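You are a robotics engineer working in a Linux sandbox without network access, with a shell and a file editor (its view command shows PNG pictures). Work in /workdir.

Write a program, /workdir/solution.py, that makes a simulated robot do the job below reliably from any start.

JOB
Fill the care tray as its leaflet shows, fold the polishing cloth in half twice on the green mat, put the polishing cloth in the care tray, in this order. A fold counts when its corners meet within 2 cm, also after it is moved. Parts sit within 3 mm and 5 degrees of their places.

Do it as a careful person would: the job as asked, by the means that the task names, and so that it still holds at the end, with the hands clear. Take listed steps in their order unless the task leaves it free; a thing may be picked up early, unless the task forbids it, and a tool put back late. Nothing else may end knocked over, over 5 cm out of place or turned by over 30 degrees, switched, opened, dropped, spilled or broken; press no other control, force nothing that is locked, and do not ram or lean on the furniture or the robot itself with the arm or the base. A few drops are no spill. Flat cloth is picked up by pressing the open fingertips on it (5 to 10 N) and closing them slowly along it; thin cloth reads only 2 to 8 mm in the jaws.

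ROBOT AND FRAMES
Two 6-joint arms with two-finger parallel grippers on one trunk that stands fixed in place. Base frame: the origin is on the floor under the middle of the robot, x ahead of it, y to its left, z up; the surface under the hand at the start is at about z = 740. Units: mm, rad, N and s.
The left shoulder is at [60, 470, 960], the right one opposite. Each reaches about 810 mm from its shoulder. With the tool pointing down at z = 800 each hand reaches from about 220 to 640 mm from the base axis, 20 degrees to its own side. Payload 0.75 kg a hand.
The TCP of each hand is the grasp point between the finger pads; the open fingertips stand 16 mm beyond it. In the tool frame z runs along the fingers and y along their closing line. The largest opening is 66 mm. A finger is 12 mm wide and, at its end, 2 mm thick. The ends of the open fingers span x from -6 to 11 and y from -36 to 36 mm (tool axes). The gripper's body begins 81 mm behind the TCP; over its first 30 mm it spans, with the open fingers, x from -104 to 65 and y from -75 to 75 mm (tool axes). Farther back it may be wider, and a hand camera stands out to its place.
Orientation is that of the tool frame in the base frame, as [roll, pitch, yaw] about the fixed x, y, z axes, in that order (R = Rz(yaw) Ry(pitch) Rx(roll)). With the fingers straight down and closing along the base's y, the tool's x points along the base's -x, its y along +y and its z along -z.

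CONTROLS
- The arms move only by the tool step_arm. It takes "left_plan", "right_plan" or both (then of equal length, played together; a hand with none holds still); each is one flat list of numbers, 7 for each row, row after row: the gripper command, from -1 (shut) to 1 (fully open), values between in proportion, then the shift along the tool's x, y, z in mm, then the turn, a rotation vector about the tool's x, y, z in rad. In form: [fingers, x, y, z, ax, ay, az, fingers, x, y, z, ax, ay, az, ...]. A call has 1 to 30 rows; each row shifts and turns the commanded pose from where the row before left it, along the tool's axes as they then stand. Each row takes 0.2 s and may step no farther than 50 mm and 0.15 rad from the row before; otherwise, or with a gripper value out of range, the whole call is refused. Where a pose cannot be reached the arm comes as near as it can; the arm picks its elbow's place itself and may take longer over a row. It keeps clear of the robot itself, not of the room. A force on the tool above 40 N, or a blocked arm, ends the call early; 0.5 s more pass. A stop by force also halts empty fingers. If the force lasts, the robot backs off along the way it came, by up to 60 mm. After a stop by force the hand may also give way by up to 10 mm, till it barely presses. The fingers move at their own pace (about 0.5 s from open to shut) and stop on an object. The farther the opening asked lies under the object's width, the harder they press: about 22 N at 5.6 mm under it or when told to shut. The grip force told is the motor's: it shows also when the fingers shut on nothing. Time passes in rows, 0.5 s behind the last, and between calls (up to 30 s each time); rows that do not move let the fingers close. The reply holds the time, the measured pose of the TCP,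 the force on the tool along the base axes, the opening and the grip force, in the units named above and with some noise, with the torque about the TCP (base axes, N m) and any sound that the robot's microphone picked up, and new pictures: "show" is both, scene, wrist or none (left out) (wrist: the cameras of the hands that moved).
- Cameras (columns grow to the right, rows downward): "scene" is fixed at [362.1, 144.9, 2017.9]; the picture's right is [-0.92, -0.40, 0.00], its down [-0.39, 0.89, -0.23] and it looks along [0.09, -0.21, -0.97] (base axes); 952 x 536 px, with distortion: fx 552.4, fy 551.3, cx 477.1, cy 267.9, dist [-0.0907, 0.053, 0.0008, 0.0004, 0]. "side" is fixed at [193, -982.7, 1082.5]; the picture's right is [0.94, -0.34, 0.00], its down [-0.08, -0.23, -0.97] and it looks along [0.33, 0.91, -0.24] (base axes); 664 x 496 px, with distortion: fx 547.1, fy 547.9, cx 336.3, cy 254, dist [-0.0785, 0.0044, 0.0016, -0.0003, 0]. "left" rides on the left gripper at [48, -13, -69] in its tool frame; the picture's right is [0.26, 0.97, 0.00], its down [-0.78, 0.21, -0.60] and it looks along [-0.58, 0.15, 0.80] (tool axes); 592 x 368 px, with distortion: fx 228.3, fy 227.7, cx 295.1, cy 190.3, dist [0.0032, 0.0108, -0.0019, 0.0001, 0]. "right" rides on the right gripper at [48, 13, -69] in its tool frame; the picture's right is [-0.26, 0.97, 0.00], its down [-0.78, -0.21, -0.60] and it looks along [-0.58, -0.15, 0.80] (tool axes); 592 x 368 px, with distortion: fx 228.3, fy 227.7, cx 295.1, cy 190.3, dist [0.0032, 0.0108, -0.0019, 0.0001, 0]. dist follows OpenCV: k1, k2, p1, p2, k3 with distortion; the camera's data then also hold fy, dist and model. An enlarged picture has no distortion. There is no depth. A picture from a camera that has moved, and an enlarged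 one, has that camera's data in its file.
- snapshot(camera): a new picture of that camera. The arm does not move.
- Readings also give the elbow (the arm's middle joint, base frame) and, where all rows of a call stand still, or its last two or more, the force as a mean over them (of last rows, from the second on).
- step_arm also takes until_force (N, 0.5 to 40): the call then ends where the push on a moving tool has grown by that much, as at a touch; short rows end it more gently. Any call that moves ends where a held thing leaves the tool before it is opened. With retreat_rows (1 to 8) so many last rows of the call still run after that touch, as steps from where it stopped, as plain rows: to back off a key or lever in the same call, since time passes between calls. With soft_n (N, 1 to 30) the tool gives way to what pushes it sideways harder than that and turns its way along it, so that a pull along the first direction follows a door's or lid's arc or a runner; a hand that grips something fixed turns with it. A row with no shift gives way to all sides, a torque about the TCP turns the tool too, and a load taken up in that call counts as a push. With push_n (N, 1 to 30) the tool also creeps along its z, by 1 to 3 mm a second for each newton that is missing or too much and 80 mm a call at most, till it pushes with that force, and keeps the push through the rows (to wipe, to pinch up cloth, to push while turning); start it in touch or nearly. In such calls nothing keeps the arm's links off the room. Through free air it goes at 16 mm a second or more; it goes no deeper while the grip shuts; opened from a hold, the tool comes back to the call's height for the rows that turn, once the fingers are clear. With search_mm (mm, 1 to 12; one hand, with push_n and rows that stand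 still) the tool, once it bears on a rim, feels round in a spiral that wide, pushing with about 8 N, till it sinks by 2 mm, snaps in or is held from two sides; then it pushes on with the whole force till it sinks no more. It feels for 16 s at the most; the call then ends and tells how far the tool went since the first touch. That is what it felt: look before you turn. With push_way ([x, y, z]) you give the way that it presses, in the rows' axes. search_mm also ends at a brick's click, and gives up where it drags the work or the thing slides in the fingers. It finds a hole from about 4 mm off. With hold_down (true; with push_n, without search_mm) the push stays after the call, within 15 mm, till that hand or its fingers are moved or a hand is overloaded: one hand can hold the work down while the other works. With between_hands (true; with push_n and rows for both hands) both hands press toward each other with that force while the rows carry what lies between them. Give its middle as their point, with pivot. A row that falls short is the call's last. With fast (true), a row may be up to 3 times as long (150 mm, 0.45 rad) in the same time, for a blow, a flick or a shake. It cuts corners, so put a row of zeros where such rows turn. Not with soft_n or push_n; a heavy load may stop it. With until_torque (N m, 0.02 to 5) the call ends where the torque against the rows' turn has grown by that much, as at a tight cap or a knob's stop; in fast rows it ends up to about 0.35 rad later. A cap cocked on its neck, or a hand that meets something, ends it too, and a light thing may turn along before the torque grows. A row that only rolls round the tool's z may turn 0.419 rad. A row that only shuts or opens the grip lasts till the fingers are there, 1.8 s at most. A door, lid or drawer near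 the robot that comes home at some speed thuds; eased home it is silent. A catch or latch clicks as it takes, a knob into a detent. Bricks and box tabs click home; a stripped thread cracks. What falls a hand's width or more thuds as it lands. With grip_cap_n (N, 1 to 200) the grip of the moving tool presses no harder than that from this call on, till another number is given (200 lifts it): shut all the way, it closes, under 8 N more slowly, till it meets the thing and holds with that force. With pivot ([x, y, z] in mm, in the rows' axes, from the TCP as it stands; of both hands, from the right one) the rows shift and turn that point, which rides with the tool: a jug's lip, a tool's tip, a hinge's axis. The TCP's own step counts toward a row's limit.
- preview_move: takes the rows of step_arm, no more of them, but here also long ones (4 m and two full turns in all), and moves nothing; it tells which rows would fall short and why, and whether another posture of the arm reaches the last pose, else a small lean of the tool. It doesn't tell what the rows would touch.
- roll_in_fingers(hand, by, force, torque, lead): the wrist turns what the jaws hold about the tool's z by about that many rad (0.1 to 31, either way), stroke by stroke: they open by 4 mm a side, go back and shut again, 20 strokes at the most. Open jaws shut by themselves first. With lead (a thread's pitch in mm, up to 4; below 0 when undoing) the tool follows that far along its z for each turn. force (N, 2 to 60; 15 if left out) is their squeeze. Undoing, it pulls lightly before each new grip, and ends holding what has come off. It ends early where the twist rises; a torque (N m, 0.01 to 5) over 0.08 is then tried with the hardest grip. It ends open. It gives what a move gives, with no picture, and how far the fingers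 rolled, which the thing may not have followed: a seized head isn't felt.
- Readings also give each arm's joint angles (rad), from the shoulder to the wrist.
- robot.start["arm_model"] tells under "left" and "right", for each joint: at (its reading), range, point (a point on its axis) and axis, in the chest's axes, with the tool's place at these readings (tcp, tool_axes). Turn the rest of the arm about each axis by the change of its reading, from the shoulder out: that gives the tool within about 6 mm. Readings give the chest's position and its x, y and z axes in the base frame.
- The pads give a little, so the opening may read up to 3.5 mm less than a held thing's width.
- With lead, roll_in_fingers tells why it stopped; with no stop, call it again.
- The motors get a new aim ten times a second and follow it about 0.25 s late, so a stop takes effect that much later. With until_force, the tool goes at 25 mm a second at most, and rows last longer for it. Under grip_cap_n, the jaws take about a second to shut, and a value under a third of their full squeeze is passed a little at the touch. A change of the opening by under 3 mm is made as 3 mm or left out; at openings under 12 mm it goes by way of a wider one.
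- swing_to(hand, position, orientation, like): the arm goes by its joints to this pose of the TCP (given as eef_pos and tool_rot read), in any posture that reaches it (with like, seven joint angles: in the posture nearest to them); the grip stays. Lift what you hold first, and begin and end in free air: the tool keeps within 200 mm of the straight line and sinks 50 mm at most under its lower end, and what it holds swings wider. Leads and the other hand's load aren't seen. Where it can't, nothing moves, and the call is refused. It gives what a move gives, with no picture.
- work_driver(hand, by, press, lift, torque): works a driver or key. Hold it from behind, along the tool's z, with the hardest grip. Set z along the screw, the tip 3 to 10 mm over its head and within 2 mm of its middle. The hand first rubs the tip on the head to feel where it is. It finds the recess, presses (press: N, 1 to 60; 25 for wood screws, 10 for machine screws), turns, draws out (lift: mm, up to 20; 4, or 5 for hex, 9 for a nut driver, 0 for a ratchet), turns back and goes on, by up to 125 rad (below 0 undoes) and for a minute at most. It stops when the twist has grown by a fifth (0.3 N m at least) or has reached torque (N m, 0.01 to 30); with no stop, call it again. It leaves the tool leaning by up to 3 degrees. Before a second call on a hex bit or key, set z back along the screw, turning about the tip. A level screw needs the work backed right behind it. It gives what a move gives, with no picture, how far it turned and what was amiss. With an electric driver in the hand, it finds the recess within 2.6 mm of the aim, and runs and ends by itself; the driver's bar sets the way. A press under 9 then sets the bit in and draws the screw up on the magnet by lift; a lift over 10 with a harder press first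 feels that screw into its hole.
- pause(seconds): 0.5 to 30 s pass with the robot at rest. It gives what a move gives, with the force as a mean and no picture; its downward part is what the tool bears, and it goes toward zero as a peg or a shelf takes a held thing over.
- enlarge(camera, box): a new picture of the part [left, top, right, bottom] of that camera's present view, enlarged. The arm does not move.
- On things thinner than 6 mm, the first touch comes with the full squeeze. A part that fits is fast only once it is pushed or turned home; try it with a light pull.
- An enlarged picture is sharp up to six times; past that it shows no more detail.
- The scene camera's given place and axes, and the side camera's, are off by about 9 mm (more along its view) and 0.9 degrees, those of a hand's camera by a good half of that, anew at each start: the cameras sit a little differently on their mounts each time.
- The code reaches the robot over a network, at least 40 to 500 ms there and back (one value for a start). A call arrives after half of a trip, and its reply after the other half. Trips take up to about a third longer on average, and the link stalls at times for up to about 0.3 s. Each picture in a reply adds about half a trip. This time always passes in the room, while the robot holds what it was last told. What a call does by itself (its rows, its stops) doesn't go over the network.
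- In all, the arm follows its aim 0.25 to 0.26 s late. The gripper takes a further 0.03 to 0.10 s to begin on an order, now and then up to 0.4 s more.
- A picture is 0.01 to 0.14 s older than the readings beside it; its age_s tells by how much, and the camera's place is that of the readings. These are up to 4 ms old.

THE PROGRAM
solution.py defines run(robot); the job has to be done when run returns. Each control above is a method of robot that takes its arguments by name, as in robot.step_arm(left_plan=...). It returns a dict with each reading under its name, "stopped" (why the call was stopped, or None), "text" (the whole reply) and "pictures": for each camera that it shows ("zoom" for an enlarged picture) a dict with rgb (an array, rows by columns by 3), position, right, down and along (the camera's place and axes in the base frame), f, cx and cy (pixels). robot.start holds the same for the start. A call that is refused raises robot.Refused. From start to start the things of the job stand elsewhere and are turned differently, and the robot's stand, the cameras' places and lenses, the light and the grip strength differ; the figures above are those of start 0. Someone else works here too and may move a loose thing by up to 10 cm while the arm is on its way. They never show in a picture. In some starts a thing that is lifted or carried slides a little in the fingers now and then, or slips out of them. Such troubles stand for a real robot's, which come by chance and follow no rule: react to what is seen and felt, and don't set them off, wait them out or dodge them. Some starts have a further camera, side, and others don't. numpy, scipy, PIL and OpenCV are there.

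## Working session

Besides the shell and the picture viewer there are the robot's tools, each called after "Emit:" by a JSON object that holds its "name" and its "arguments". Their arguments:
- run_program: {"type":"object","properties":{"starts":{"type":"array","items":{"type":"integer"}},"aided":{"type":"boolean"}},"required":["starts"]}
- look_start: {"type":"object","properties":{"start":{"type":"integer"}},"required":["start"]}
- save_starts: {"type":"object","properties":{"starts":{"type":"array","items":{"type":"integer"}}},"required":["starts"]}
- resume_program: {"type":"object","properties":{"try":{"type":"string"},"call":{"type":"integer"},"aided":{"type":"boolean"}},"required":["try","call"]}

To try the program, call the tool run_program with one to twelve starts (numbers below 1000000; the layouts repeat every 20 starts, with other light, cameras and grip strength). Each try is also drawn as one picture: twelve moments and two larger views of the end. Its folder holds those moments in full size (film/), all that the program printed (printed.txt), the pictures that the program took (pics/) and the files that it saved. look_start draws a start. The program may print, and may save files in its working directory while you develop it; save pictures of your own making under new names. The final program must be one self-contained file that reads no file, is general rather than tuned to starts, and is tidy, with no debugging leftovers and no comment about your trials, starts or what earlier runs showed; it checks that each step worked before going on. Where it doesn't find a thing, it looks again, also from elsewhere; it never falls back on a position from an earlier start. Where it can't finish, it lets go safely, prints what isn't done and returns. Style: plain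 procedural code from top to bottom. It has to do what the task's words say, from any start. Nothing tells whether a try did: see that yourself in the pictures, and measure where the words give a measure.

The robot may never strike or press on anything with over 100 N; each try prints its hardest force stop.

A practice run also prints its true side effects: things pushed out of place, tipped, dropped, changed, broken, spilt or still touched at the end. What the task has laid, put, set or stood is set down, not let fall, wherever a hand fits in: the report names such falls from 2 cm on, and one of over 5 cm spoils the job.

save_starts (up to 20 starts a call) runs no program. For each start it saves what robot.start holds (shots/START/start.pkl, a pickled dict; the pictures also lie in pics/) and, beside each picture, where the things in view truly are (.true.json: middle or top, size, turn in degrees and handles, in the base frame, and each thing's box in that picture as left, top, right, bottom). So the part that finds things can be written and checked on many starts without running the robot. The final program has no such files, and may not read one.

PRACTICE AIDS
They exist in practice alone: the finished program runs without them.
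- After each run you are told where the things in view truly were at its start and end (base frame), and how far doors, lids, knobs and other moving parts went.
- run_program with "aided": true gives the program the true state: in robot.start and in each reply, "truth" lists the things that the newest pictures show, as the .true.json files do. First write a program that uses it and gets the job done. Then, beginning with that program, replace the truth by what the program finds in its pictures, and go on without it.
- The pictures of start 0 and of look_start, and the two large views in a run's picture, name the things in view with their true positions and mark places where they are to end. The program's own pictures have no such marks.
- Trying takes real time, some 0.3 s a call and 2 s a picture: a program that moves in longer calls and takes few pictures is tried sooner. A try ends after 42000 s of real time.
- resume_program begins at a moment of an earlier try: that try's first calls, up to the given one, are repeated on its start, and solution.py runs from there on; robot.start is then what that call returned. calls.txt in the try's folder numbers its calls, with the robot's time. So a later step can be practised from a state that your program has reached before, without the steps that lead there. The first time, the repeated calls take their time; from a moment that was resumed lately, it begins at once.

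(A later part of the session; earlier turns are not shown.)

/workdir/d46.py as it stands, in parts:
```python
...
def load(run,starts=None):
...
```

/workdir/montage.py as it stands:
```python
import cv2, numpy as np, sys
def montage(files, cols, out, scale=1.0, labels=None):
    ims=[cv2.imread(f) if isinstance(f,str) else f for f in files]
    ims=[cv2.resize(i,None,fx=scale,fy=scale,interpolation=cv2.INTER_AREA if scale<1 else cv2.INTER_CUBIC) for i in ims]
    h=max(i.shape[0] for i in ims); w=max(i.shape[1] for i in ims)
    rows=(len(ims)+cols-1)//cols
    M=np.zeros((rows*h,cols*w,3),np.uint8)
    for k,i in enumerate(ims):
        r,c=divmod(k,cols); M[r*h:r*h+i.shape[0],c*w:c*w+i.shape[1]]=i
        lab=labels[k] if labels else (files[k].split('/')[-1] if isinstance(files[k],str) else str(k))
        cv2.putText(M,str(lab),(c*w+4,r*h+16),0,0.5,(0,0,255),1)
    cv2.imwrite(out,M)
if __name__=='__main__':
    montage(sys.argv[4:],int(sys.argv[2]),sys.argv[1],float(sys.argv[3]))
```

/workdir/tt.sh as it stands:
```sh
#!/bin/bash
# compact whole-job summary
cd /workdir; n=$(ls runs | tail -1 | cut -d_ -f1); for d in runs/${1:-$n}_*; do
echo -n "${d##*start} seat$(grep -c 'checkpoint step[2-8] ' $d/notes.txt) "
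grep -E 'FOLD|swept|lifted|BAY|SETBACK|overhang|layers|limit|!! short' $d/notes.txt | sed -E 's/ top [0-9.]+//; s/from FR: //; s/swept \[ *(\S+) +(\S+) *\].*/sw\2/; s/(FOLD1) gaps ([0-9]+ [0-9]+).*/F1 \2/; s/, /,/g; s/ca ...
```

Emit:
{"name": "run_program", "arguments": {"starts": [501,503,505,507,509], "aided": true}}

```text
start 501: the program ran to its end; ended at 902 s after 401 calls; force stops 0; side effects: none; picture: runs/108_start501/film.png
truly, at the start (base frame, mm): polish tin middle [390.0, 226.0, 758.0], turned -56.0 degrees; oil bottle middle [627.0, 172.0, 784.0], turned 140.0 degrees; wax brush middle [643.0, 236.0, 781.0], turned -105.0 degrees; beech touch up pen middle [500.0, 170.0, 792.0], turned -90.0 degrees; white touch up pen middle [500.0, 250.0, 792.0], turned -90.0 degrees; beech filler stick middle [301.0, 187.0, 770.0], turned 121.0 degrees; white filler stick middle [412.0, 150.0, 770.0], turned -106.0 degrees; polishing cloth middle [482.0, -29.0, 744.0], its own corners [[330.0, 98.0, 743.0], [348.0, -179.0, 743.0], [633.0, -147.0, 743.0], [618.0, 108.0, 743.0]], 94% lying open; green mat top [470.0, -65.0, 742.0], turned -90.0 degrees; care tray top [526.0, -370.0, 744.0], turned -90.0 degrees; care tray middle [470.0, -370.0, 755.0], turned -90.0 degrees; small drawer box middle [570.0, 530.0, 762.0], turned -90.0 degrees
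truly, at the end (base frame, mm): polish tin middle [347.0, -305.0, 764.0], turned -91.0 degrees; oil bottle middle [395.0, -351.0, 790.0], turned 52.0 degrees; wax brush middle [331.0, -367.0, 787.0], turned 146.0 degrees; beech touch up pen middle [399.0, -406.0, 794.0], turned -128.0 degrees; white touch up pen middle [399.0, -450.0, 794.0], turned -142.0 degrees; beech filler stick middle [345.0, -406.0, 776.0], turned 91.0 degrees; white filler stick middle [344.0, -449.0, 776.0], turned -90.0 degrees; polishing cloth middle [524.0, -385.0, 748.0], its own corners [[593.0, -446.0, 752.0], [594.0, -452.0, 745.0], [593.0, -453.0, 746.0], [593.0, -451.0, 750.0]], 26% lying open; green mat top [470.0, -65.0, 742.0], turned -90.0 degrees; care tray top [526.0, -370.0, 744.0], turned -90.0 degrees; riser side middle [365.0, -680.0, 780.0], turned 90.0 degrees; riser divider middle [435.0, -680.0, 780.0], turned 90.0 degrees; riser side middle [505.0, -680.0, 780.0], turned 90.0 degrees; care tray middle [470.0, -370.0, 755.0], turned -90.0 degrees; small drawer box middle [570.0, 530.0, 762.0], turned -90.0 degrees
Trying again: the polish tin slipped out of the left hand.
Trying again: the polish tin is not where it was.
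Trying again: the polish tin is not where it was.
The parts and the folded cloth are in the tray.
cpu 177.1

start 503: the program ran to its end; ended at 855 s after 380 calls; force stops 0; side effects: none; picture: runs/108_start503/film.png
truly, at the start (base frame, mm): polish tin middle [368.0, 330.0, 758.0], turned -145.0 degrees; oil bottle middle [591.0, 291.0, 784.0], turned 178.0 degrees; wax brush middle [396.0, 414.0, 781.0], turned 82.0 degrees; beech touch up pen middle [500.0, 270.0, 792.0], turned -90.0 degrees; white touch up pen middle [500.0, 350.0, 792.0], turned -90.0 degrees; beech filler stick middle [425.0, 257.0, 770.0], turned -60.0 degrees; white filler stick middle [314.0, 255.0, 770.0], turned 44.0 degrees; polishing cloth middle [479.0, 44.0, 744.0], its own corners [[339.0, 185.0, 743.0], [331.0, -93.0, 743.0], [618.0, -87.0, 743.0], [627.0, 168.0, 743.0]], 94% lying open; green mat top [470.0, 35.0, 742.0], turned -90.0 degrees; care tray top [526.0, -270.0, 744.0], turned -90.0 degrees; care tray middle [470.0, -270.0, 755.0], turned -90.0 degrees
truly, at the end (base frame, mm): polish tin middle [347.0, -204.0, 764.0], turned 158.0 degrees; oil bottle middle [397.0, -249.0, 790.0], turned 111.0 degrees; wax brush middle [333.0, -265.0, 787.0], turned -3.0 degrees; beech touch up pen middle [399.0, -304.0, 794.0], turned -124.0 degrees; white touch up pen middle [400.0, -350.0, 794.0], turned -144.0 degrees; beech filler stick middle [345.0, -305.0, 776.0], turned -90.0 degrees; white filler stick middle [345.0, -350.0, 776.0], turned -91.0 degrees; polishing cloth middle [525.0, -280.0, 748.0], its own corners [[592.0, -342.0, 753.0], [593.0, -343.0, 745.0], [585.0, -351.0, 747.0], [594.0, -348.0, 750.0]], 26% lying open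; green mat top [470.0, 35.0, 742.0], turned -90.0 degrees; care tray top [526.0, -270.0, 744.0], turned -90.0 degrees; riser side middle [365.0, -580.0, 780.0], turned 90.0 degrees; riser divider middle [435.0, -580.0, 780.0], turned 90.0 degrees; riser side middle [505.0, -580.0, 780.0], turned 90.0 degrees; small drawer box middle [570.0, 630.0, 762.0], turned -90.0 degrees; care tray middle [470.0, -270.0, 755.0], turned -90.0 degrees
Trying again: the white stick slipped out of the left hand.
Trying again: the left hand may hold only the upper layer.
The parts and the folded cloth are in the tray.
cpu 54.4

start 505: the program ran to its end; ended at 714 s after 334 calls; force stops 0; side effects: none; picture: runs/108_start505/film.png
truly, at the start (base frame, mm): polish tin middle [612.0, 318.0, 758.0], turned -7.0 degrees; oil bottle middle [294.0, 393.0, 784.0], turned -30.0 degrees; wax brush middle [376.0, 254.0, 781.0], turned -67.0 degrees; beech touch up pen middle [450.0, 220.0, 792.0], turned -90.0 degrees; white touch up pen middle [450.0, 300.0, 792.0], turned -90.0 degrees; beech filler stick middle [528.0, 281.0, 770.0], turned -44.0 degrees; white filler stick middle [427.0, 367.0, 770.0], turned -178.0 degrees; polishing cloth middle [425.0, -5.0, 744.0], its own corners [[283.0, 133.0, 743.0], [280.0, -144.0, 743.0], [566.0, -134.0, 743.0], [571.0, 121.0, 743.0]], 93% lying open; green mat top [420.0, -15.0, 742.0], turned -90.0 degrees; care tray top [476.0, -320.0, 744.0], turned -90.0 degrees; care tray middle [420.0, -320.0, 755.0], turned -90.0 degrees
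truly, at the end (base frame, mm): polish tin middle [298.0, -254.0, 764.0], turned -63.0 degrees; oil bottle middle [346.0, -300.0, 790.0], turned -73.0 degrees; wax brush middle [281.0, -316.0, 787.0], turned -154.0 degrees; beech touch up pen middle [350.0, -356.0, 794.0], turned -129.0 degrees; white touch up pen middle [349.0, -401.0, 794.0], turned -130.0 degrees; beech filler stick middle [294.0, -357.0, 776.0], turned -90.0 degrees; white filler stick middle [294.0, -401.0, 776.0], turned 88.0 degrees; polishing cloth middle [470.0, -333.0, 748.0], its own corners [[537.0, -395.0, 752.0], [537.0, -402.0, 746.0], [534.0, -405.0, 746.0], [535.0, -399.0, 751.0]], 25% lying open; green mat top [420.0, -15.0, 742.0], turned -90.0 degrees; care tray top [475.0, -320.0, 744.0], turned -90.0 degrees; riser side middle [315.0, -630.0, 780.0], turned 90.0 degrees; riser divider middle [385.0, -630.0, 780.0], turned 90.0 degrees; riser side middle [455.0, -630.0, 780.0], turned 90.0 degrees; small drawer box middle [520.0, 580.0, 762.0], turned -90.0 degrees; care tray middle [419.0, -320.0, 755.0], turned -90.0 degrees; riser back middle [615.0, -710.0, 780.0], turned -90.0 degrees
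The parts and the folded cloth are in the tray.
cpu 46.5

start 507: the program ran to its end; ended at 726 s after 341 calls; force stops 0; side effects: none; picture: runs/108_start507/film.png
truly, at the start (base frame, mm): polish tin middle [297.0, 352.0, 758.0], turned -122.0 degrees; oil bottle middle [494.0, 353.0, 784.0], turned -66.0 degrees; wax brush middle [674.0, 273.0, 781.0], turned -173.0 degrees; beech touch up pen middle [450.0, 270.0, 792.0], turned -90.0 degrees; white touch up pen middle [450.0, 350.0, 792.0], turned -90.0 degrees; beech filler stick middle [375.0, 408.0, 770.0], turned 78.0 degrees; white filler stick middle [296.0, 229.0, 770.0], turned 102.0 degrees; polishing cloth middle [425.0, 51.0, 744.0], its own corners [[266.0, 169.0, 743.0], [299.0, -107.0, 743.0], [582.0, -59.0, 743.0], [553.0, 196.0, 743.0]], 94% lying open; green mat top [420.0, 35.0, 742.0], turned -90.0 degrees; care tray top [476.0, -270.0, 744.0], turned -90.0 degrees; care tray middle [420.0, -270.0, 755.0], turned -90.0 degrees
truly, at the end (base frame, mm): polish tin middle [297.0, -203.0, 764.0], turned 145.0 degrees; oil bottle middle [347.0, -249.0, 790.0], turned -148.0 degrees; wax brush middle [282.0, -266.0, 787.0], turned 94.0 degrees; beech touch up pen middle [350.0, -305.0, 794.0], turned -149.0 degrees; white touch up pen middle [349.0, -350.0, 794.0], turned -131.0 degrees; beech filler stick middle [295.0, -306.0, 776.0], turned 90.0 degrees; white filler stick middle [294.0, -350.0, 776.0], turned 89.0 degrees; polishing cloth middle [479.0, -278.0, 748.0], its own corners [[541.0, -347.0, 751.0], [540.0, -345.0, 745.0], [540.0, -355.0, 746.0], [540.0, -352.0, 749.0]], 26% lying open; green mat top [420.0, 35.0, 742.0], turned -90.0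 degrees; care tray top [476.0, -270.0, 744.0], turned -90.0 degrees; riser side middle [315.0, -580.0, 780.0], turned 90.0 degrees; riser divider middle [385.0, -580.0, 780.0], turned 90.0 degrees; riser side middle [455.0, -580.0, 780.0], turned 90.0 degrees; small drawer box middle [520.0, 630.0, 762.0], turned -90.0 degrees; care tray middle [420.0, -270.0, 755.0], turned -90.0 degrees; riser back middle [615.0, -660.0, 780.0], turned -90.0 degrees
The parts and the folded cloth are in the tray.
cpu 47.9

start 509: the program ran to its end; ended at 676 s after 337 calls; force stops 0; side effects: none; picture: runs/108_start509/film.png
truly, at the start (base frame, mm): polish tin middle [462.0, 392.0, 758.0], turned 62.0 degrees; oil bottle middle [323.0, 239.0, 784.0], turned -144.0 degrees; wax brush middle [681.0, 169.0, 781.0], turned -97.0 degrees; beech touch up pen middle [500.0, 220.0, 792.0], turned -90.0 degrees; white touch up pen middle [500.0, 300.0, 792.0], turned -90.0 degrees; beech filler stick middle [340.0, 292.0, 770.0], turned 137.0 degrees; white filler stick middle [430.0, 268.0, 770.0], turned -160.0 degrees; polishing cloth middle [475.0, -32.0, 744.0], its own corners [[315.0, 85.0, 743.0], [351.0, -191.0, 743.0], [633.0, -140.0, 743.0], [602.0, 114.0, 743.0]], 94% lying open; green mat top [470.0, -15.0, 742.0], turned -90.0 degrees; care tray top [526.0, -320.0, 744.0], turned -90.0 degrees; small drawer box middle [570.0, 580.0, 762.0], turned -90.0 degrees; care tray middle [470.0, -320.0, 755.0], turned -90.0 degrees
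truly, at the end (base frame, mm): polish tin middle [347.0, -255.0, 764.0], turned -11.0 degrees; oil bottle middle [397.0, -301.0, 790.0], turned -170.0 degrees; wax brush middle [332.0, -316.0, 787.0], turned -155.0 degrees; beech touch up pen middle [399.0, -356.0, 794.0], turned -124.0 degrees; white touch up pen middle [399.0, -401.0, 794.0], turned -118.0 degrees; beech filler stick middle [345.0, -356.0, 776.0], turned 90.0 degrees; white filler stick middle [345.0, -401.0, 776.0], turned -91.0 degrees; polishing cloth middle [525.0, -336.0, 748.0], its own corners [[593.0, -400.0, 751.0], [587.0, -408.0, 745.0], [588.0, -409.0, 747.0], [592.0, -405.0, 750.0]], 26% lying open; green mat top [470.0, -15.0, 742.0], turned -90.0 degrees; care tray top [526.0, -320.0, 744.0], turned -90.0 degrees; riser side middle [365.0, -630.0, 780.0], turned 90.0 degrees; riser divider middle [435.0, -630.0, 780.0], turned 90.0 degrees; riser side middle [505.0, -630.0, 780.0], turned 90.0 degrees; care tray middle [470.0, -320.0, 755.0], turned -90.0 degrees; small drawer box middle [570.0, 580.0, 762.0], turned -90.0 degrees
The parts and the folded cloth are in the tray.
cpu 48.4
```

```bash
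cd /workdir
./tt.sh 108; for d in runs/104_start* runs/108_start*; do echo -n "${d##*/}: "; awk '/^(polish|wax|oil|beech|white)/{n=$1"_"$2} /went/{c[n]++} END{for(k in c) if(c[k]>1) printf "%s=%d ",k,c[k]; print ""}' $d/notes.txt; done
```

```text
501 seat7 !polish tin slipped out of the left hand 61 !polish tin is not where it was 83 !polish tin is not where it was 114 F1 2 2 sw30. l5.0 32 F1 1 2 F2 10 [1,-1,-2] [-3,4,6] [-3,-2,4] sh[ 0. -2.] ap 6.0 | oh -1.1 sw35.2 l6.5 24 BAY 9 [1,1,-1] [0,7,6] [0,2,4] 
503 seat7 !white stick slipped out of the left hand 239 F1 4 2 sw32.4 l2.5 33 !left hand may hold only the upper layer 322 sw34.2 l2.9 33 F1 5 7 F2 37 [-3,-8,-1] [-12,26,12] [-3,9,10] sh[ 2. -28.] ap 39.9 F2 sq16 17 [-1,7,-2] [4,14,8] [5,1,8] sh[ 0. -7.] ap 14.6 | oh -3.0 sw38.3 l3.6 33 BAY 13 [8,8,-2] [7,9,6] [9,3,3] 
505 seat7 F1 1 3 sw28.7 l5.0 23 F1 2 2 F2 10 [2,2,-1] [-4,7,6] [-3,2,4] sh[ 0. -3.] ap 8.3 | oh -1.2 sw37.4 l4.0 23 BAY 12 [3,3,0] [3,10,6] [1,6,5] 
507 seat7 F1 2 2 sw30.5 l5.0 33 F1 3 2 F2 12 [0,0,-2] [-6,6,7] [-3,1,3] sh[ 0. -5.] ap 9.4 | oh -1.9 sw36.9 l3.4 33 BAY 10 [0,10,-1] [1,8,5] [0,3,3] 
509 seat7  SHORT SHORT SHORT F1 2 2 sw29.5 l5.4 22 F1 2 2 F2 14 [1,-1,-2] [-1,6,10] [0,1,5] sh[ 0. -4.] ap 9.6 | oh -1.1 sw37.8 l7.4 14 BAY 12 [-1,1,-2] [5,9,4] [4,4,3] 
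104_start460: 
104_start461: 
104_start462: 
104_start463: 
104_start464: oil_bottle=13 polish_tin=2 
104_start465: 
104_start466: polish_tin=2 
104_start468: 
104_start469: 
104_start470: beech_stick=2 white_stick=2 
104_start473: 
104_start474: beech_stick=3 
108_start501: 
108_start503: 
108_start505: 
108_start507: beech_stick=2 
108_start509: 
```

```bash
cd /workdir && cat s1_arm.py
```

```text
# ---------------------------------------------------------------- the arms

def make_arm(start, hand):
    model = start["arm_model"][hand]
    chest = frame(start["chest position"], squared_up(np.array(start["chest axes"]).T))
    tool = chest @ frame(model["tcp"], squared_up(np.array(model["tool_axes"]).T))
    points = carry(chest, model["point"])[MOVING_JOINTS]
    return SimpleNamespace(
        at=np.array(model["at"])[MOVING_JOINTS], limits=np.array(model["range"])[MOVING_JOINTS],
        points=points, axes=unit(np.array(model["axis"])[MOVING_JOINTS] @ chest[:3, :3].T),
        tip=tool @ frame(TIP), shoulder=points[1], lead=np.zeros(6), gap=OPEN, lens=None, last_look=None,
        holds=None, held=None, load=0.0, trail=[], barred=[])


def chain(arm, joints):
    """The tip's pose at these joint angles, with each joint's point and axis."""
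    pose, points, axes = np.eye(4), [], []
    for point, axis, angle in zip(arm.points, arm.axes, joints - arm.at):
        points.append(carry(pose, point))
        axes.append(pose[:3, :3] @ axis)
        rotation = turn(axis * angle)
        pose = pose @ frame(point - rotation @ point, rotation)
    return pose @ arm.tip, np.array(points), np.array(axes)


def joint_twists(pose, points, axes):
    return np.vstack([np.cross(axes, pose[:3, 3] - points).T, axes.T])


def levers(pose, points, axes):
    """The lever of the weight about each joint, in units of 300 mm."""
    weights = np.array([points[4]] * 3 + [pose[:3, 3]] * 3)
    return (np.cross(weights - points, -UP) * axes).sum(1) / 300


def solve_joints(arm, goal, joints, true_pose=None):
    scale = np.array([1, 1, 1, 200, 200, 200.0])
    for _ in range(25):
        pose, points, axes = chain(arm, joints)
        error = difference(goal, true_pose(joints) if true_pose else pose) * scale
        if np.abs(error).max() < 0.01:
            break
        twists = joint_twists(pose, points, axes) * scale[:, None]
        step = np.linalg.solve(twists.T @ twists + 25 * np.eye(6), twists.T @ error)
        joints = joints + step * min(1, 0.4 / np.abs(step).max())
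    return joints


def read_pose(w, hand):
    axes = Rotation.from_euler("xyz", w.reading[hand + "_tool_rot"]).as_matrix()
    return frame(w.reading[hand + "_eef_pos"], axes) @ frame(TIP)


def read_joints(w, hand):
    return solve_joints(w.arms[hand], read_pose(w, hand), np.array(w.reading[hand + "_joint angles"])[MOVING_JOINTS])


def true_pose(w, hand, joints=None):
    """Where the tip really is at these readings, by the errors that the pictures have shown."""
    arm, errors = w.arms[hand], w.state[ARM[hand]]
    joints = read_joints(w, hand) if joints is None else joints
    bend = np.r_[0, errors[6:8], 0, errors[8], 0] * levers(*chain(arm, joints))
    pose = shifted(chain(arm, joints + errors[:6] + bend)[0], errors[9:12])
    return nudged(pose @ nudged(np.eye(4), errors[12:18]), errors[18:24])


def error_twists(w, hand, joints):
    """How the tip's true pose changes with each of that arm's errors."""
    pose, points, axes = chain(w.arms[hand], joints)
    twists = joint_twists(pose, points, axes)
    bends = (twists * levers(pose, points, axes))[:, [1, 2, 4]]
    return np.hstack([twists, bends, np.eye(6)[:, :3], np.kron(np.eye(2), pose[:3, :3]), np.eye(6)])


def reach_to_spare(w, hand, pose, twisted=False):
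    """How far the arm is from being stretched out at this pose; -1 if its wrist could not take it.

    The forearm may roll by more than a right angle only if `twisted` allows it."""
    arm = w.arms[hand]
    if any(np.linalg.norm(difference(pose, barred) * [1, 1, 0, 250, 250, 250]) < 60 for barred in arm.barred):
        return -1
    upper, fore, tool = np.linalg.norm(np.diff(np.vstack([arm.points[[1, 2, 4]], arm.tip[:3, 3]]), axis=0), axis=1)
    to_wrist = pose[:3, 3] - tool * pose[:3, 2] - arm.shoulder
    span, out = np.linalg.norm(to_wrist), heading(bearing(to_wrist))
    if not 190 < span < upper + fore or to_wrist @ out < 150 or to_wrist[0] + arm.shoulder[0] < TRUNK_FRONT:
        return -1
    slope = np.arcsin(to_wrist[2] / span) - np.arccos((span ** 2 + fore ** 2 - upper ** 2) / (2 * span * fore))
    forearm = out * np.cos(slope) + UP * np.sin(slope)
    hinge, bend = unit(np.cross(forearm, pose[:3, 2])), np.arccos(forearm @ pose[:3, 2])
    least_bend, least_hinge = (0.2, -0.9) if twisted else (0.3, 0)
    fits = least_bend < bend < 1.9 and hinge @ np.cross(UP, out) > least_hinge and hinge @ pose[:3, 1] > -0.88
    return upper + fore - span if fits else -1


def within_reach(w, hand, pose):
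    return reach_to_spare(w, hand, pose) > 12


def call(w, control, **arguments):
    reply = getattr(w.robot, control)(**arguments)
    if "left_eef_pos" in reply:
        w.reading = reply
    return reply


def aim_of(arm, joints, lead):
    """The TCP pose to ask for so that the soft joints come to rest at these angles."""
    return chain(arm, joints + lead - DROOP * levers(*chain(arm, joints)))[0] @ frame(-TIP)


def friction(arm, joints):
    return FRICTION + LOAD_FRICTION * np.abs(levers(*chain(arm, joints)))


def joints_for(w, hand, pose, near):
    return solve_joints(w.arms[hand], pose, near, lambda angles: true_pose(w, hand, angles))


def plan_rows(w, hand, poses, gaps, presses):
    """Rows that lead the tip through these true poses; for each, the joints' aim and their run one way.

    In free air each joint is aimed ahead by its friction. A pressing hand would only skid from that."""
    arm, joints, rows, states = w.arms[hand], read_joints(w, hand), [], []
    lead, run = arm.lead, np.zeros(6)
    aim = aim_of(arm, joints, lead)
    for pose, gap in zip(poses, gaps):
        following = joints_for(w, hand, pose, joints)
        change, band = following - joints, friction(arm, following)
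        lead = lead if presses else np.clip(lead + 3 * change, -band, band)
        run = np.where(run * change < 0, change, run + change)
        step = np.linalg.inv(aim) @ aim_of(arm, following, lead)
        shift, rotation = step[:3, 3], turn_of(step[:3, :3])
        share = min(1, 49 / (np.linalg.norm(shift) + 1e-9), 0.148 / (np.linalg.norm(rotation) + 1e-9))
        rows += [float(value) for value in (2 * gap / OPEN - 1, *(shift * share), *(rotation * share))]
        aim, joints = aim @ frame(shift * share, turn(rotation * share)), following
        states.append((joints + lead, run, float(gap)))
    return rows, states


def note_lead(w, hand, aimed, run):
    """A joint that has been running trails its aim by its friction; one that stuck, by what is read."""
    joints = read_joints(w, hand)
    band = friction(w.arms[hand], joints)
    stuck = np.clip(aimed - joints, -1.5 * band, 1.5 * band)
    w.arms[hand].lead = np.where(np.abs(run) > 0.7 * band + np.radians(0.3), np.sign(run) * band, stuck)


def check_grip(w, hand):
    arm = w.arms[hand]
    if w.reading[hand + "_finger_gap"] < 0.4 * arm.load:
        name, arm.holds, arm.load = arm.holds, None, 0.0
        if name:
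            w.parts[name] = frame([*(true_pose(w, hand) @ arm.held)[:2, 3], bench_z(w)])
        raise Setback(f"the {name or 'cloth'} slipped out of the {hand} hand")


def play(w, tracks, gaps=None, **options):
    """Move through the poses of each hand's track, one a row. Returns whether a touch ended the move.

    A call that presses begins with a few still rows, in which the push builds up."""
    count, done, presses = len(next(iter(tracks.values()))), 0, "push_n" in options
    gaps = {hand: np.broadcast_to((gaps or {}).get(hand, w.arms[hand].gap), count) for hand in tracks}
    while done < count:
        size = count - done if count - done <= 30 else min(30, (count - done + 1) // 2)
        rows = ([done] * 4 * presses + list(range(done, done + size)))[:30]
        plans = {hand: plan_rows(w, hand, [track[k] for k in rows], gaps[hand][rows], presses)
                 for hand, track in tracks.items()}
        reply = call(w, "step_arm", show="none", **{hand + "_plan": plans[hand][0] for hand in plans}, **options)
        stopped, short = reply["stopped"], re.search(r"out of reach.*?row (\d+)", reply["text"])
        row = re.search(r"row (\d+)", stopped or "") or short
        if short: note('   !! short', len(w.robot.log), reply['text'][short.start():][:140])  # DEV
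        last = int(np.clip(int(row[1]) if row else len(rows), 1, len(rows))) - 1
        for hand, (_, states) in plans.items():
            aimed, run, w.arms[hand].gap = states[last]
            w.arms[hand].trail += tracks[hand][done:rows[last] + 1]
            note_lead(w, hand, aimed, run)
        for hand in tracks:
            check_grip(w, hand)
        if stopped and "left the tool" not in stopped and not presses:
            if "until_force" in options:
                return True
            raise Setback(stopped)
        done = rows[last] + 1
        for hand in tracks if short and done == count else ():
            if np.linalg.norm((true_pose(w, hand) - tracks[hand][-1])[:3, 3]) > 15:
                w.arms[hand].barred.append(tracks[hand][-1])
                raise Setback(f"a pose was out of the {hand} hand's reach")
    return False


def glide(w, paths, stride=30.0, gaps=None, **options):
    """Go along straight pieces through each hand's list of poses, easing in and out."""
    paths = {hand: [true_pose(w, hand)] + list(poses) for hand, poses in paths.items()}
    steps = {hand: [difference(b, a) for a, b in zip(poses, poses[1:])] for hand, poses in paths.items()}
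    lengths = np.max([[max(np.linalg.norm(step[:3]) / stride, np.linalg.norm(step[3:]) / 0.1, 1e-6) for step in own]
                      for own in steps.values()], axis=0)
    marks = np.r_[0, np.cumsum(lengths)]
    pace = np.ones(int(np.ceil(marks[-1])) + (2 if marks[-1] > 1.5 else 0))
    pace[[0, -1]] = 0.4
    along = np.cumsum(pace) / pace.sum() * marks[-1]
    pieces = np.clip(np.searchsorted(marks, along) - 1, 0, len(lengths) - 1)
    shares = (along - marks[pieces]) / lengths[pieces]
    tracks = {hand: [nudged(paths[hand][k], steps[hand][k] * share) for k, share in zip(pieces, shares)]
              for hand in paths}
    return play(w, tracks, gaps, **options)


def set_gap(w, gaps, **options):
    """Take each hand's fingers through its list of openings, one a row, while the arms stand still."""
    plans = {hand + "_plan": [float(value) for gap in series for value in (2 * gap / OPEN - 1, 0, 0, 0, 0, 0, 0)]
             for hand, series in gaps.items()}
    if call(w, "step_arm", show="none", **plans, **options)["stopped"]:
        call(w, "step_arm", show="none", **{name: plan[-7:] * 3 for name, plan in plans.items()})
    for hand, series in gaps.items():
        w.arms[hand].gap, w.arms[hand].load = float(series[-1]), 0.0


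def park_pose(w, hand):
    return frame(w.arms[hand].shoulder + [200, 110 * SIDE[hand], 30], hand_axes(0.0))
```

```bash
cd /workdir && cp cand_107.py solution.py && python3 - <<'E'
import json,glob,cv2
from montage import montage
import numpy as np
for s in (505,507,503):
    fs=sorted(glob.glob(f'runs/107_start{s}/pics/*_zoom.png'))
    out=[]
    for f in fs:
        j=json.load(open(f[:-3]+'json'))
        p=j.get('position'); 
        out.append((f.split('/')[-1][:3], 'S' if p[2]>1500 else 'h', [round(x) for x in p]))
    print(s,' '.join(f"{a}{b}" + (f"{c[1]}" if b=='h' else '') for a,b,c in out))
E
```

```text
505 004S 007h56 037h-78 064S 065S 066S 069h328 076h43 086h-58 094h-285 098h-292 101h-291 103S 104S 105S 108h281 114h44 122h-60 128h-308 131h-308 135h-306 137S 138S 139S 141h436 147h48 156h-64 164h-318 167h-321 170h-321 172S 173S 174S 177h247 182h64 190h-46 196h-382 201h-382 205h-392 208h-393 210S 211S 212S 214h310 220h63 228h-43 233h-438 239h-435 242h-448 245h-450 247S 248S 249S 251h323 257h33 266h-62 271h-409 277h-406 284h-406 290h-405 297h-406 303h-407 309h-40 317S 318S 319S 321h-53 329h-415 332h-422 335h-425 337S 338S 339S 341h350 346h35 355h-62 361h-454 364h-464 367h-467 369S 370S 372h-346 374h-368 376h-406 379S 382S 402S 404S 406S 416S 423S 425S 427h-148 430S 431S 433S 450S 457S
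507 004S 007h104 037h-34 064S 065S 066S 069h331 076h49 086h-47 092h-228 095h-234 099h-233 101S 102S 103S 106h291 112h64 120h-58 126h-266 129h-268 133h-267 135S 136S 137S 139h346 145h36 153h-56 159h-263 162h-266 166h-266 168S 169S 170S 172h296 178h52 187h-54 192h-330 196h-337 199h-337 201S 202S 203S 205h362 211h51 221h-60 227h-384 230h-394 233h-396 235S 236S 237S 239h411 245h39 253h-38 258h-355 263h-355 269h-354 274h-346 279h-345 286h-345 291h-27 299S 300S 301S 303h-37 308h-356 312h-366 315h-367 317S 318S 319S 321h295 326h42 334h-56 339h-396 342h-408 346h-410 348S 349S 351h-238 353h-297 355h-321 357h-361 360S 363S 385S 387S 389S 403S 405S 414S 420S 422S 424h-92 432S 434h-104 443S 445h-107 448S 449S 451S 461S 469S
503 004S 007h112 038h-24 066S 067S 068S 071h348 078h48 088h-51 094h-231 097h-237 101h-234 103S 104S 105S 108h421 114h46 122h-57 128h-264 131h-266 135h-265 137S 138S 139S 141h310 147h42 155h-61 163h-263 167h-267 170h-266 172S 173S 174S 177h295 182h46 190h-61 196h-331 199h-340 203h-338 205S 206S 207S 209h356 215h42 223h-58 229h-389 232h-398 235h-396 238S 239S 240S 242h309 247h36 256h-58 261h-356 265h-371 268h-369 270S 271S 272S 274h295 280h33 287h-39 293h-400 299h-404 304h-402 311h-403 317h-401 323h-404 330h-34 339S 340S 341S 344h-37 349h-402 352h-414 355h-413 357S 358S 360S 363S 390S 392S 394S 413S 415S 424S 431S 433S 435h-86 444S 446h-92 455S 457h-97 460S 461S 463S 483S 490S
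```

```bash
cd /workdir && python3 - <<'E'
import cv2
from montage import montage
sets={505:[266,271,277,284,290,297,303,329],507:[253,258,263,269,274,279,286,308],503:[287,293,299,304,311,317,323,349]}
ims=[];lab=[]
for s,ks in sets.items():
    for k in ks:
        ims.append(cv2.resize(cv2.imread(f'runs/107_start{s}/pics/{k:03d}_zoom.png'),(480,300),interpolation=cv2.INTER_AREA)); lab.append(f'{s} {k}')
montage(ims,4,'v/a.png',labels=lab)
E
grep -A14 "^beech stick right" runs/108_start507/notes.txt | cut -c1-170;  grep -A18 "^beech stick right" runs/104_start474/notes.txt | cut -c1-170
```

```text
beech stick right moved [-1.96 -0.19  0.62] 0.94 lean 12.0 yaw 45.0 spare 109 room 84.1
   miss [-0.31 -1.74  0.62]
   shut r: p[322.8  -1.8 774.4] F[0.3 0.4 0.3] gap 14.9 30.0
   hold [0.34 0.58 0.55] tilt [-1.16  0.32  0.24] 0.79
   holes True [0.83 0.9  0.33]
   went [-1.11 -0.78 14.74] [0.1, -0.6, -0.2]
   hold [-0.05  0.    0.33] tilt [-0.07  0.06  0.01] 0.8
   holes True [-0.77 -0.86 -0.01]
   went [-0.07  0.16 -0.22] [0.8, 2.4, 2.3]
   hold [0.02 0.25 0.27] tilt [-0.26  0.46  0.04] 0.8
   SEAT beech stick [-0.95 -0.06 -0.54] 0.4 0.71
checkpoint step7 after call 232
   tray [ 0.24 -0.01  0.03]
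   seen white stick 0.9 [ 0.15 -0.31  0.  ]
white stick left moved [ 0.5  -0.3  -0.05] 0.91 lean 13.0 yaw -78.0 spare 300 room 89.6
beech stick right moved [-1.44 -2.33 -0.98] 0.91 lean 12.0 yaw -225.0 spare 44 room 85.2
   miss [-0.73  0.09  0.15]
   shut r: p[374.9   0.  775.1] F[-1.2 -0.8  1.3] gap 15.0 29.3
   hold [-0.86 -1.05  4.41] tilt [ 0.61 -2.07 -0.13] 0.86
   holes True [-0.64 -0.04 -0.2 ]
   went [ 1.05  0.5  10.31] [0.4, 1.0, 2.1]
   more [0.15 1.71 9.  ] [0.3, 1.2, -1.9]
   hold [ 0.03 -0.08  1.33] tilt [ 0.21  0.01 -0.04] 0.89
   holes True [-0.45 -0.45 -0.09]
   went [ 0.87 -0.12  9.16] [3.2, 1.0, 2.8]
   more [-0.03 -0.47  9.36] [-0.1, 1.6, 1.6]
   hold [ 0.19 -0.05  0.03] tilt [ 0.2   0.69 -0.03] 0.9
   holes True [ 0.18  0.29 -0.04]
   went [-0.07  0.14  9.3 ] [-0.2, -0.6, 5.1]
   more [ 0.37  2.18 -0.52] [-0.1, 1.4, 2.2]
   hold [-0.46 -0.19  0.37] tilt [ 0.27 -0.38 -0.06] 0.71
   SEAT beech stick [-0.52  0.14 -0.85] 0.5 0.73
checkpoint step7 after call 239
   tray [ 0.31 -0.57 -0.05]
```

View /workdir/v/a.png

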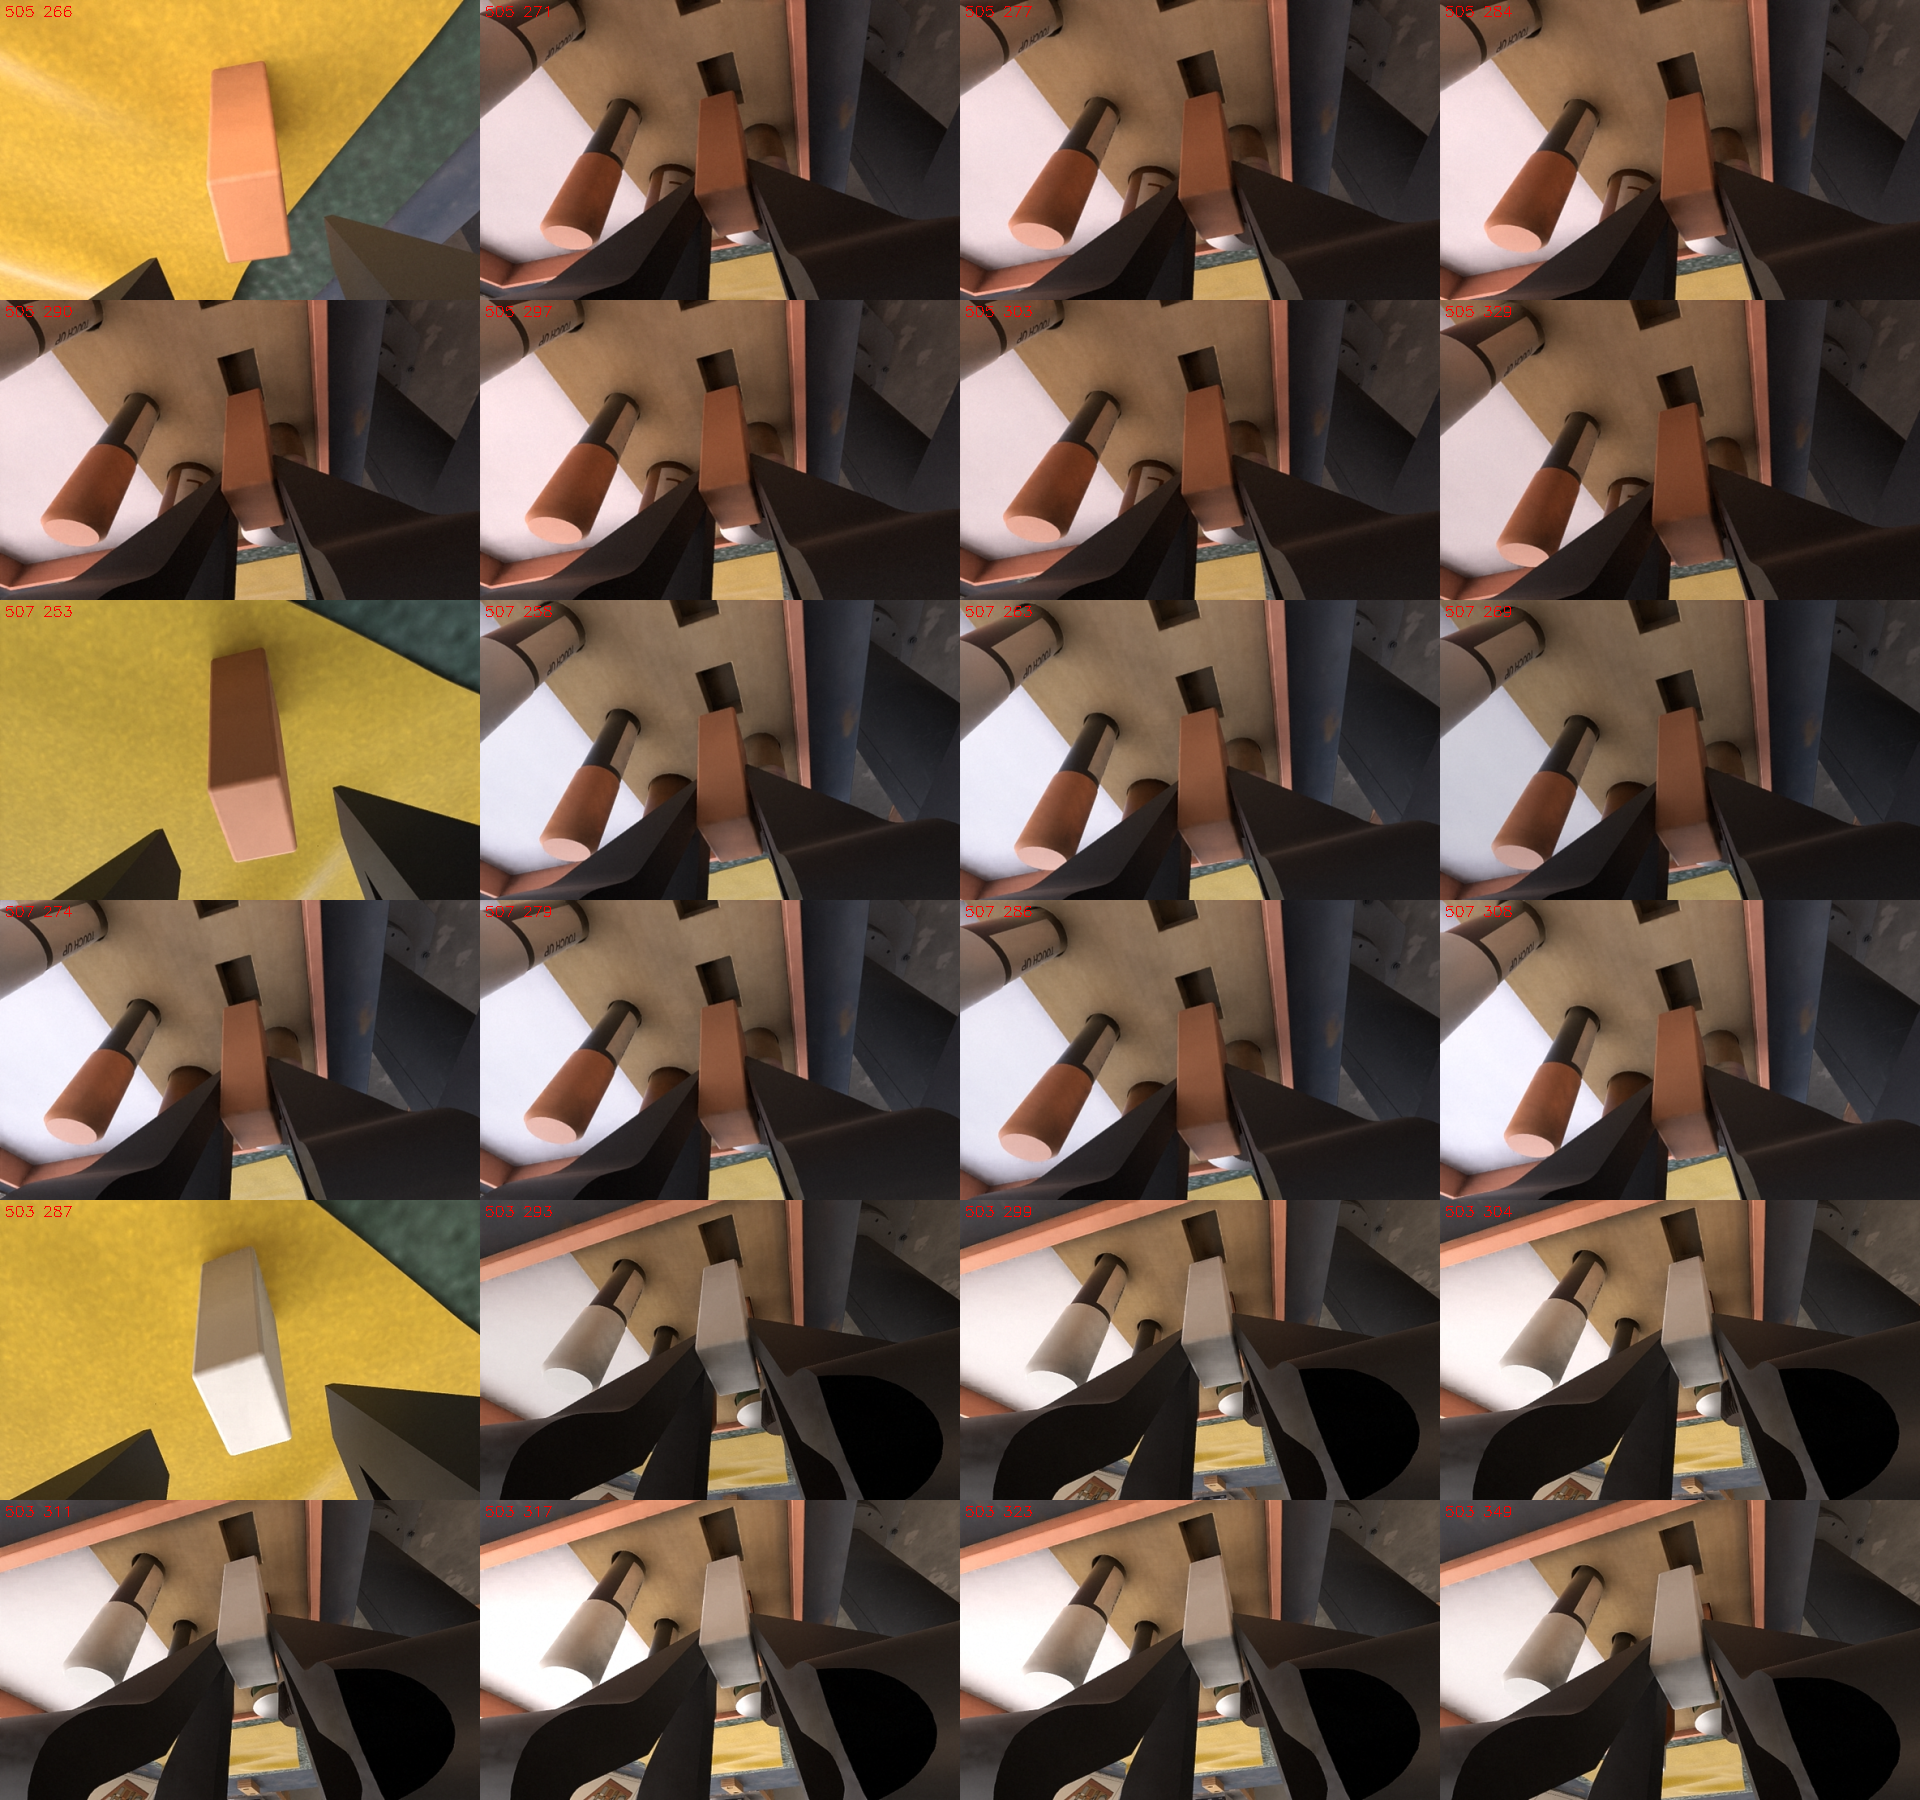

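```bash
cd /workdir && cat dd2.py; cat dbf.py; cat d76.py; ls v/bf_* | wc -l; ls runs/104_start474
```

```text
import pickle,glob,sys,numpy as np,cv2
from montage import montage
np.set_printoptions(precision=2,suppress=True,linewidth=200)
exec(''.join(open(f).read() for f in sorted(glob.glob('s[0-8]_*.py'))))

_make_view = make_view
def make_view(picture, name):
    v = _make_view(picture, name); v.rgb = np.ascontiguousarray(picture["rgb"][:, :, :3]); return v
note=print; _state=lambda *a:''
def unpack(r):
    r=dict(r); r['pictures']={c:dict(p,rgb=cv2.imdecode(p['png'],1)[:,:,::-1]) for c,p in r['pictures'].items()}; return r
def world(d,ck):
    L=pickle.load(open(f'runs/{d}/log.pkl','rb')); w=SimpleNamespace(**pickle.load(open(f'runs/{d}/ckpt_{ck}.pkl','rb'))); w.reading=[r for n,kw,r in L[:w.calls0+1] if 'left_eef_pos' in r][-1]; [vars(v).setdefault('size',np.array(v.hidden.shape[::-1])) for v in w.lenses.values()]; return L,w
def at(w,L,k):
    "make the next look() return call k"
    w.reading=[r for n,kw,r in L[:k] if 'left_eef_pos' in r][-1]; w.robot=SimpleNamespace(enlarge=lambda **kw:unpack(L[k][2]),snapshot=lambda **kw:unpack(L[k][2]),log=[])
def truth(r): return {t['name'].replace('touch up ','').replace('filler ','')+('_top' if 'top' in t else ''):t for t in r.get('truth',[])}
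def draw(w,view,name,pose,im=None,col=(0,0,255)):
    im=view.rgb[:,:,::-1].copy() if im is None else im
    for p in project(view,carry(pose,visible_outline(w,view,name,pose)[:,0])): cv2.circle(im,tuple(int(v) for v in p),1,col,-1)
    return im
import dd2
from dd2 import *
from collections import defaultdict
dd2.note=lambda *a:None
def problems(test=lambda s:True):
    for f in sorted(glob.glob('v/bf_*.pkl')):
        for s in pickle.load(open(f,'rb')):
            if test(s): yield s
def setup(s):
    w=SimpleNamespace(state=s['state'],parts=s['parts'])
    v=make_view(dict(s['pic'],rgb=cv2.imdecode(s['pic']['png'],1)[:,:,::-1]),s['hand']); v.pose=s['pose'].copy()
    v.hidden=np.unpackbits(s['hidden'])[:v.hidden.size].reshape(v.hidden.shape)>0
    return w,v
def err(s,pose):
    "error of the middle: along the camera's level viewing direction, across, up"
    e=middle_of(s['name'],pose)-s['true']; a=unit((s['true']-s['pose'][:3,3])*[1,1,0]); return np.array([e@a,e@np.cross(UP,a),e[2]])
def table(rows):
    D=defaultdict(list)
    for s,e in rows: D[(s['name'],s['kind'],s['hand'],bool(s['near']))].append(e)
    for k in sorted(D):
        e=np.array(D[k]); print(k,len(e),*[np.percentile(e[:,i],[0,10,50,90,100]).round(1) for i in range(3)])
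# dump all best_fit problems of a run with the truth
import pickle,sys,numpy as np,cv2,os,copy
d=sys.argv[1]; src=open(f'runs/{d}/solution.py').read(); G={}; exec(src[:src.index('_begin, _persist')],G)
L=pickle.load(open(f'runs/{d}/log.pkl','rb')); out=[]
def unpack(r):
    r=dict(r); r['pictures']={c:dict(p,rgb=cv2.imdecode(p['png'],1)[:,:,::-1]) for c,p in r['pictures'].items()}; return r
def done():
    pickle.dump(out,open(f'v/bf_{d}.pkl','wb')); print(d,len(out)); sys.stdout.flush(); os._exit(0)
class R:
    Refused=type('Refused',(Exception,),{}); start=unpack(L[0][2]); log=[0]
    def __getattr__(s,n):
        def f(**kw):
            k=len(s.log)
            if k>=len(L) or L[k][0]!=n: done()
            s.log.append(0); return unpack(L[k][2])
        return f
for n in ('note','_state','_close','_judge','print'): G[n]=lambda *a:''
G['change_cloth']=lambda *a:done()
bf=G['best_fit']
def best_fit(w,view,name,guesses,spread,reach,*a):
    r=bf(w,view,name,guesses,spread,reach,*a); k=len(w.robot.log)-1
    def last(test):
        for j in range(k,-1,-1):
            for t in L[j][2].get('truth',[]):
                if test(t): return t,j
        return None,None
    t,j=last(lambda t:t['name'].replace('touch up ','').replace('filler ','')==name)
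    if j==k:
        tray=last(lambda t:t['name']=='care tray' and 'centre' in t)[0]; mat=last(lambda t:t['name']=='green mat')[0]
        c=np.array(t['centre'],float); near=c[1]<mat['top'][1]-190
        true=G['carry'](G['tray_pose'](w),c-[*tray['centre'][:2],740]) if near else G['carry'](G['mat_pose'](w),c-[*mat['top'][:2],740])
        out.append(dict(run=d,k=k,kind=sys._getframe(1).f_code.co_name,name=name,guesses=guesses,spread=spread,reach=reach,a=a,res=r,true=true,t=t,near=near,state=w.state.copy(),parts=copy.deepcopy(w.parts),
          hand=view.name,pic=list(L[k][2]['pictures'].values())[0],pose=view.pose.copy(),hidden=np.packbits(view.hidden),lens=w.arms[view.name].lens))
    return r
G['best_fit']=best_fit
G['run'](R()); done()
38
calls.txt
ckpt_step1.pkl
ckpt_step10.pkl
ckpt_step11.pkl
ckpt_step12.pkl
ckpt_step13.pkl
ckpt_step2.pkl
ckpt_step3.pkl
ckpt_step4.pkl
ckpt_step5.pkl
ckpt_step6.pkl
ckpt_step7.pkl
ckpt_step8.pkl
ckpt_step9.pkl
corn.pkl
film
film.png
log.pkl
notes.txt
pics
printed.txt
solution.py
```

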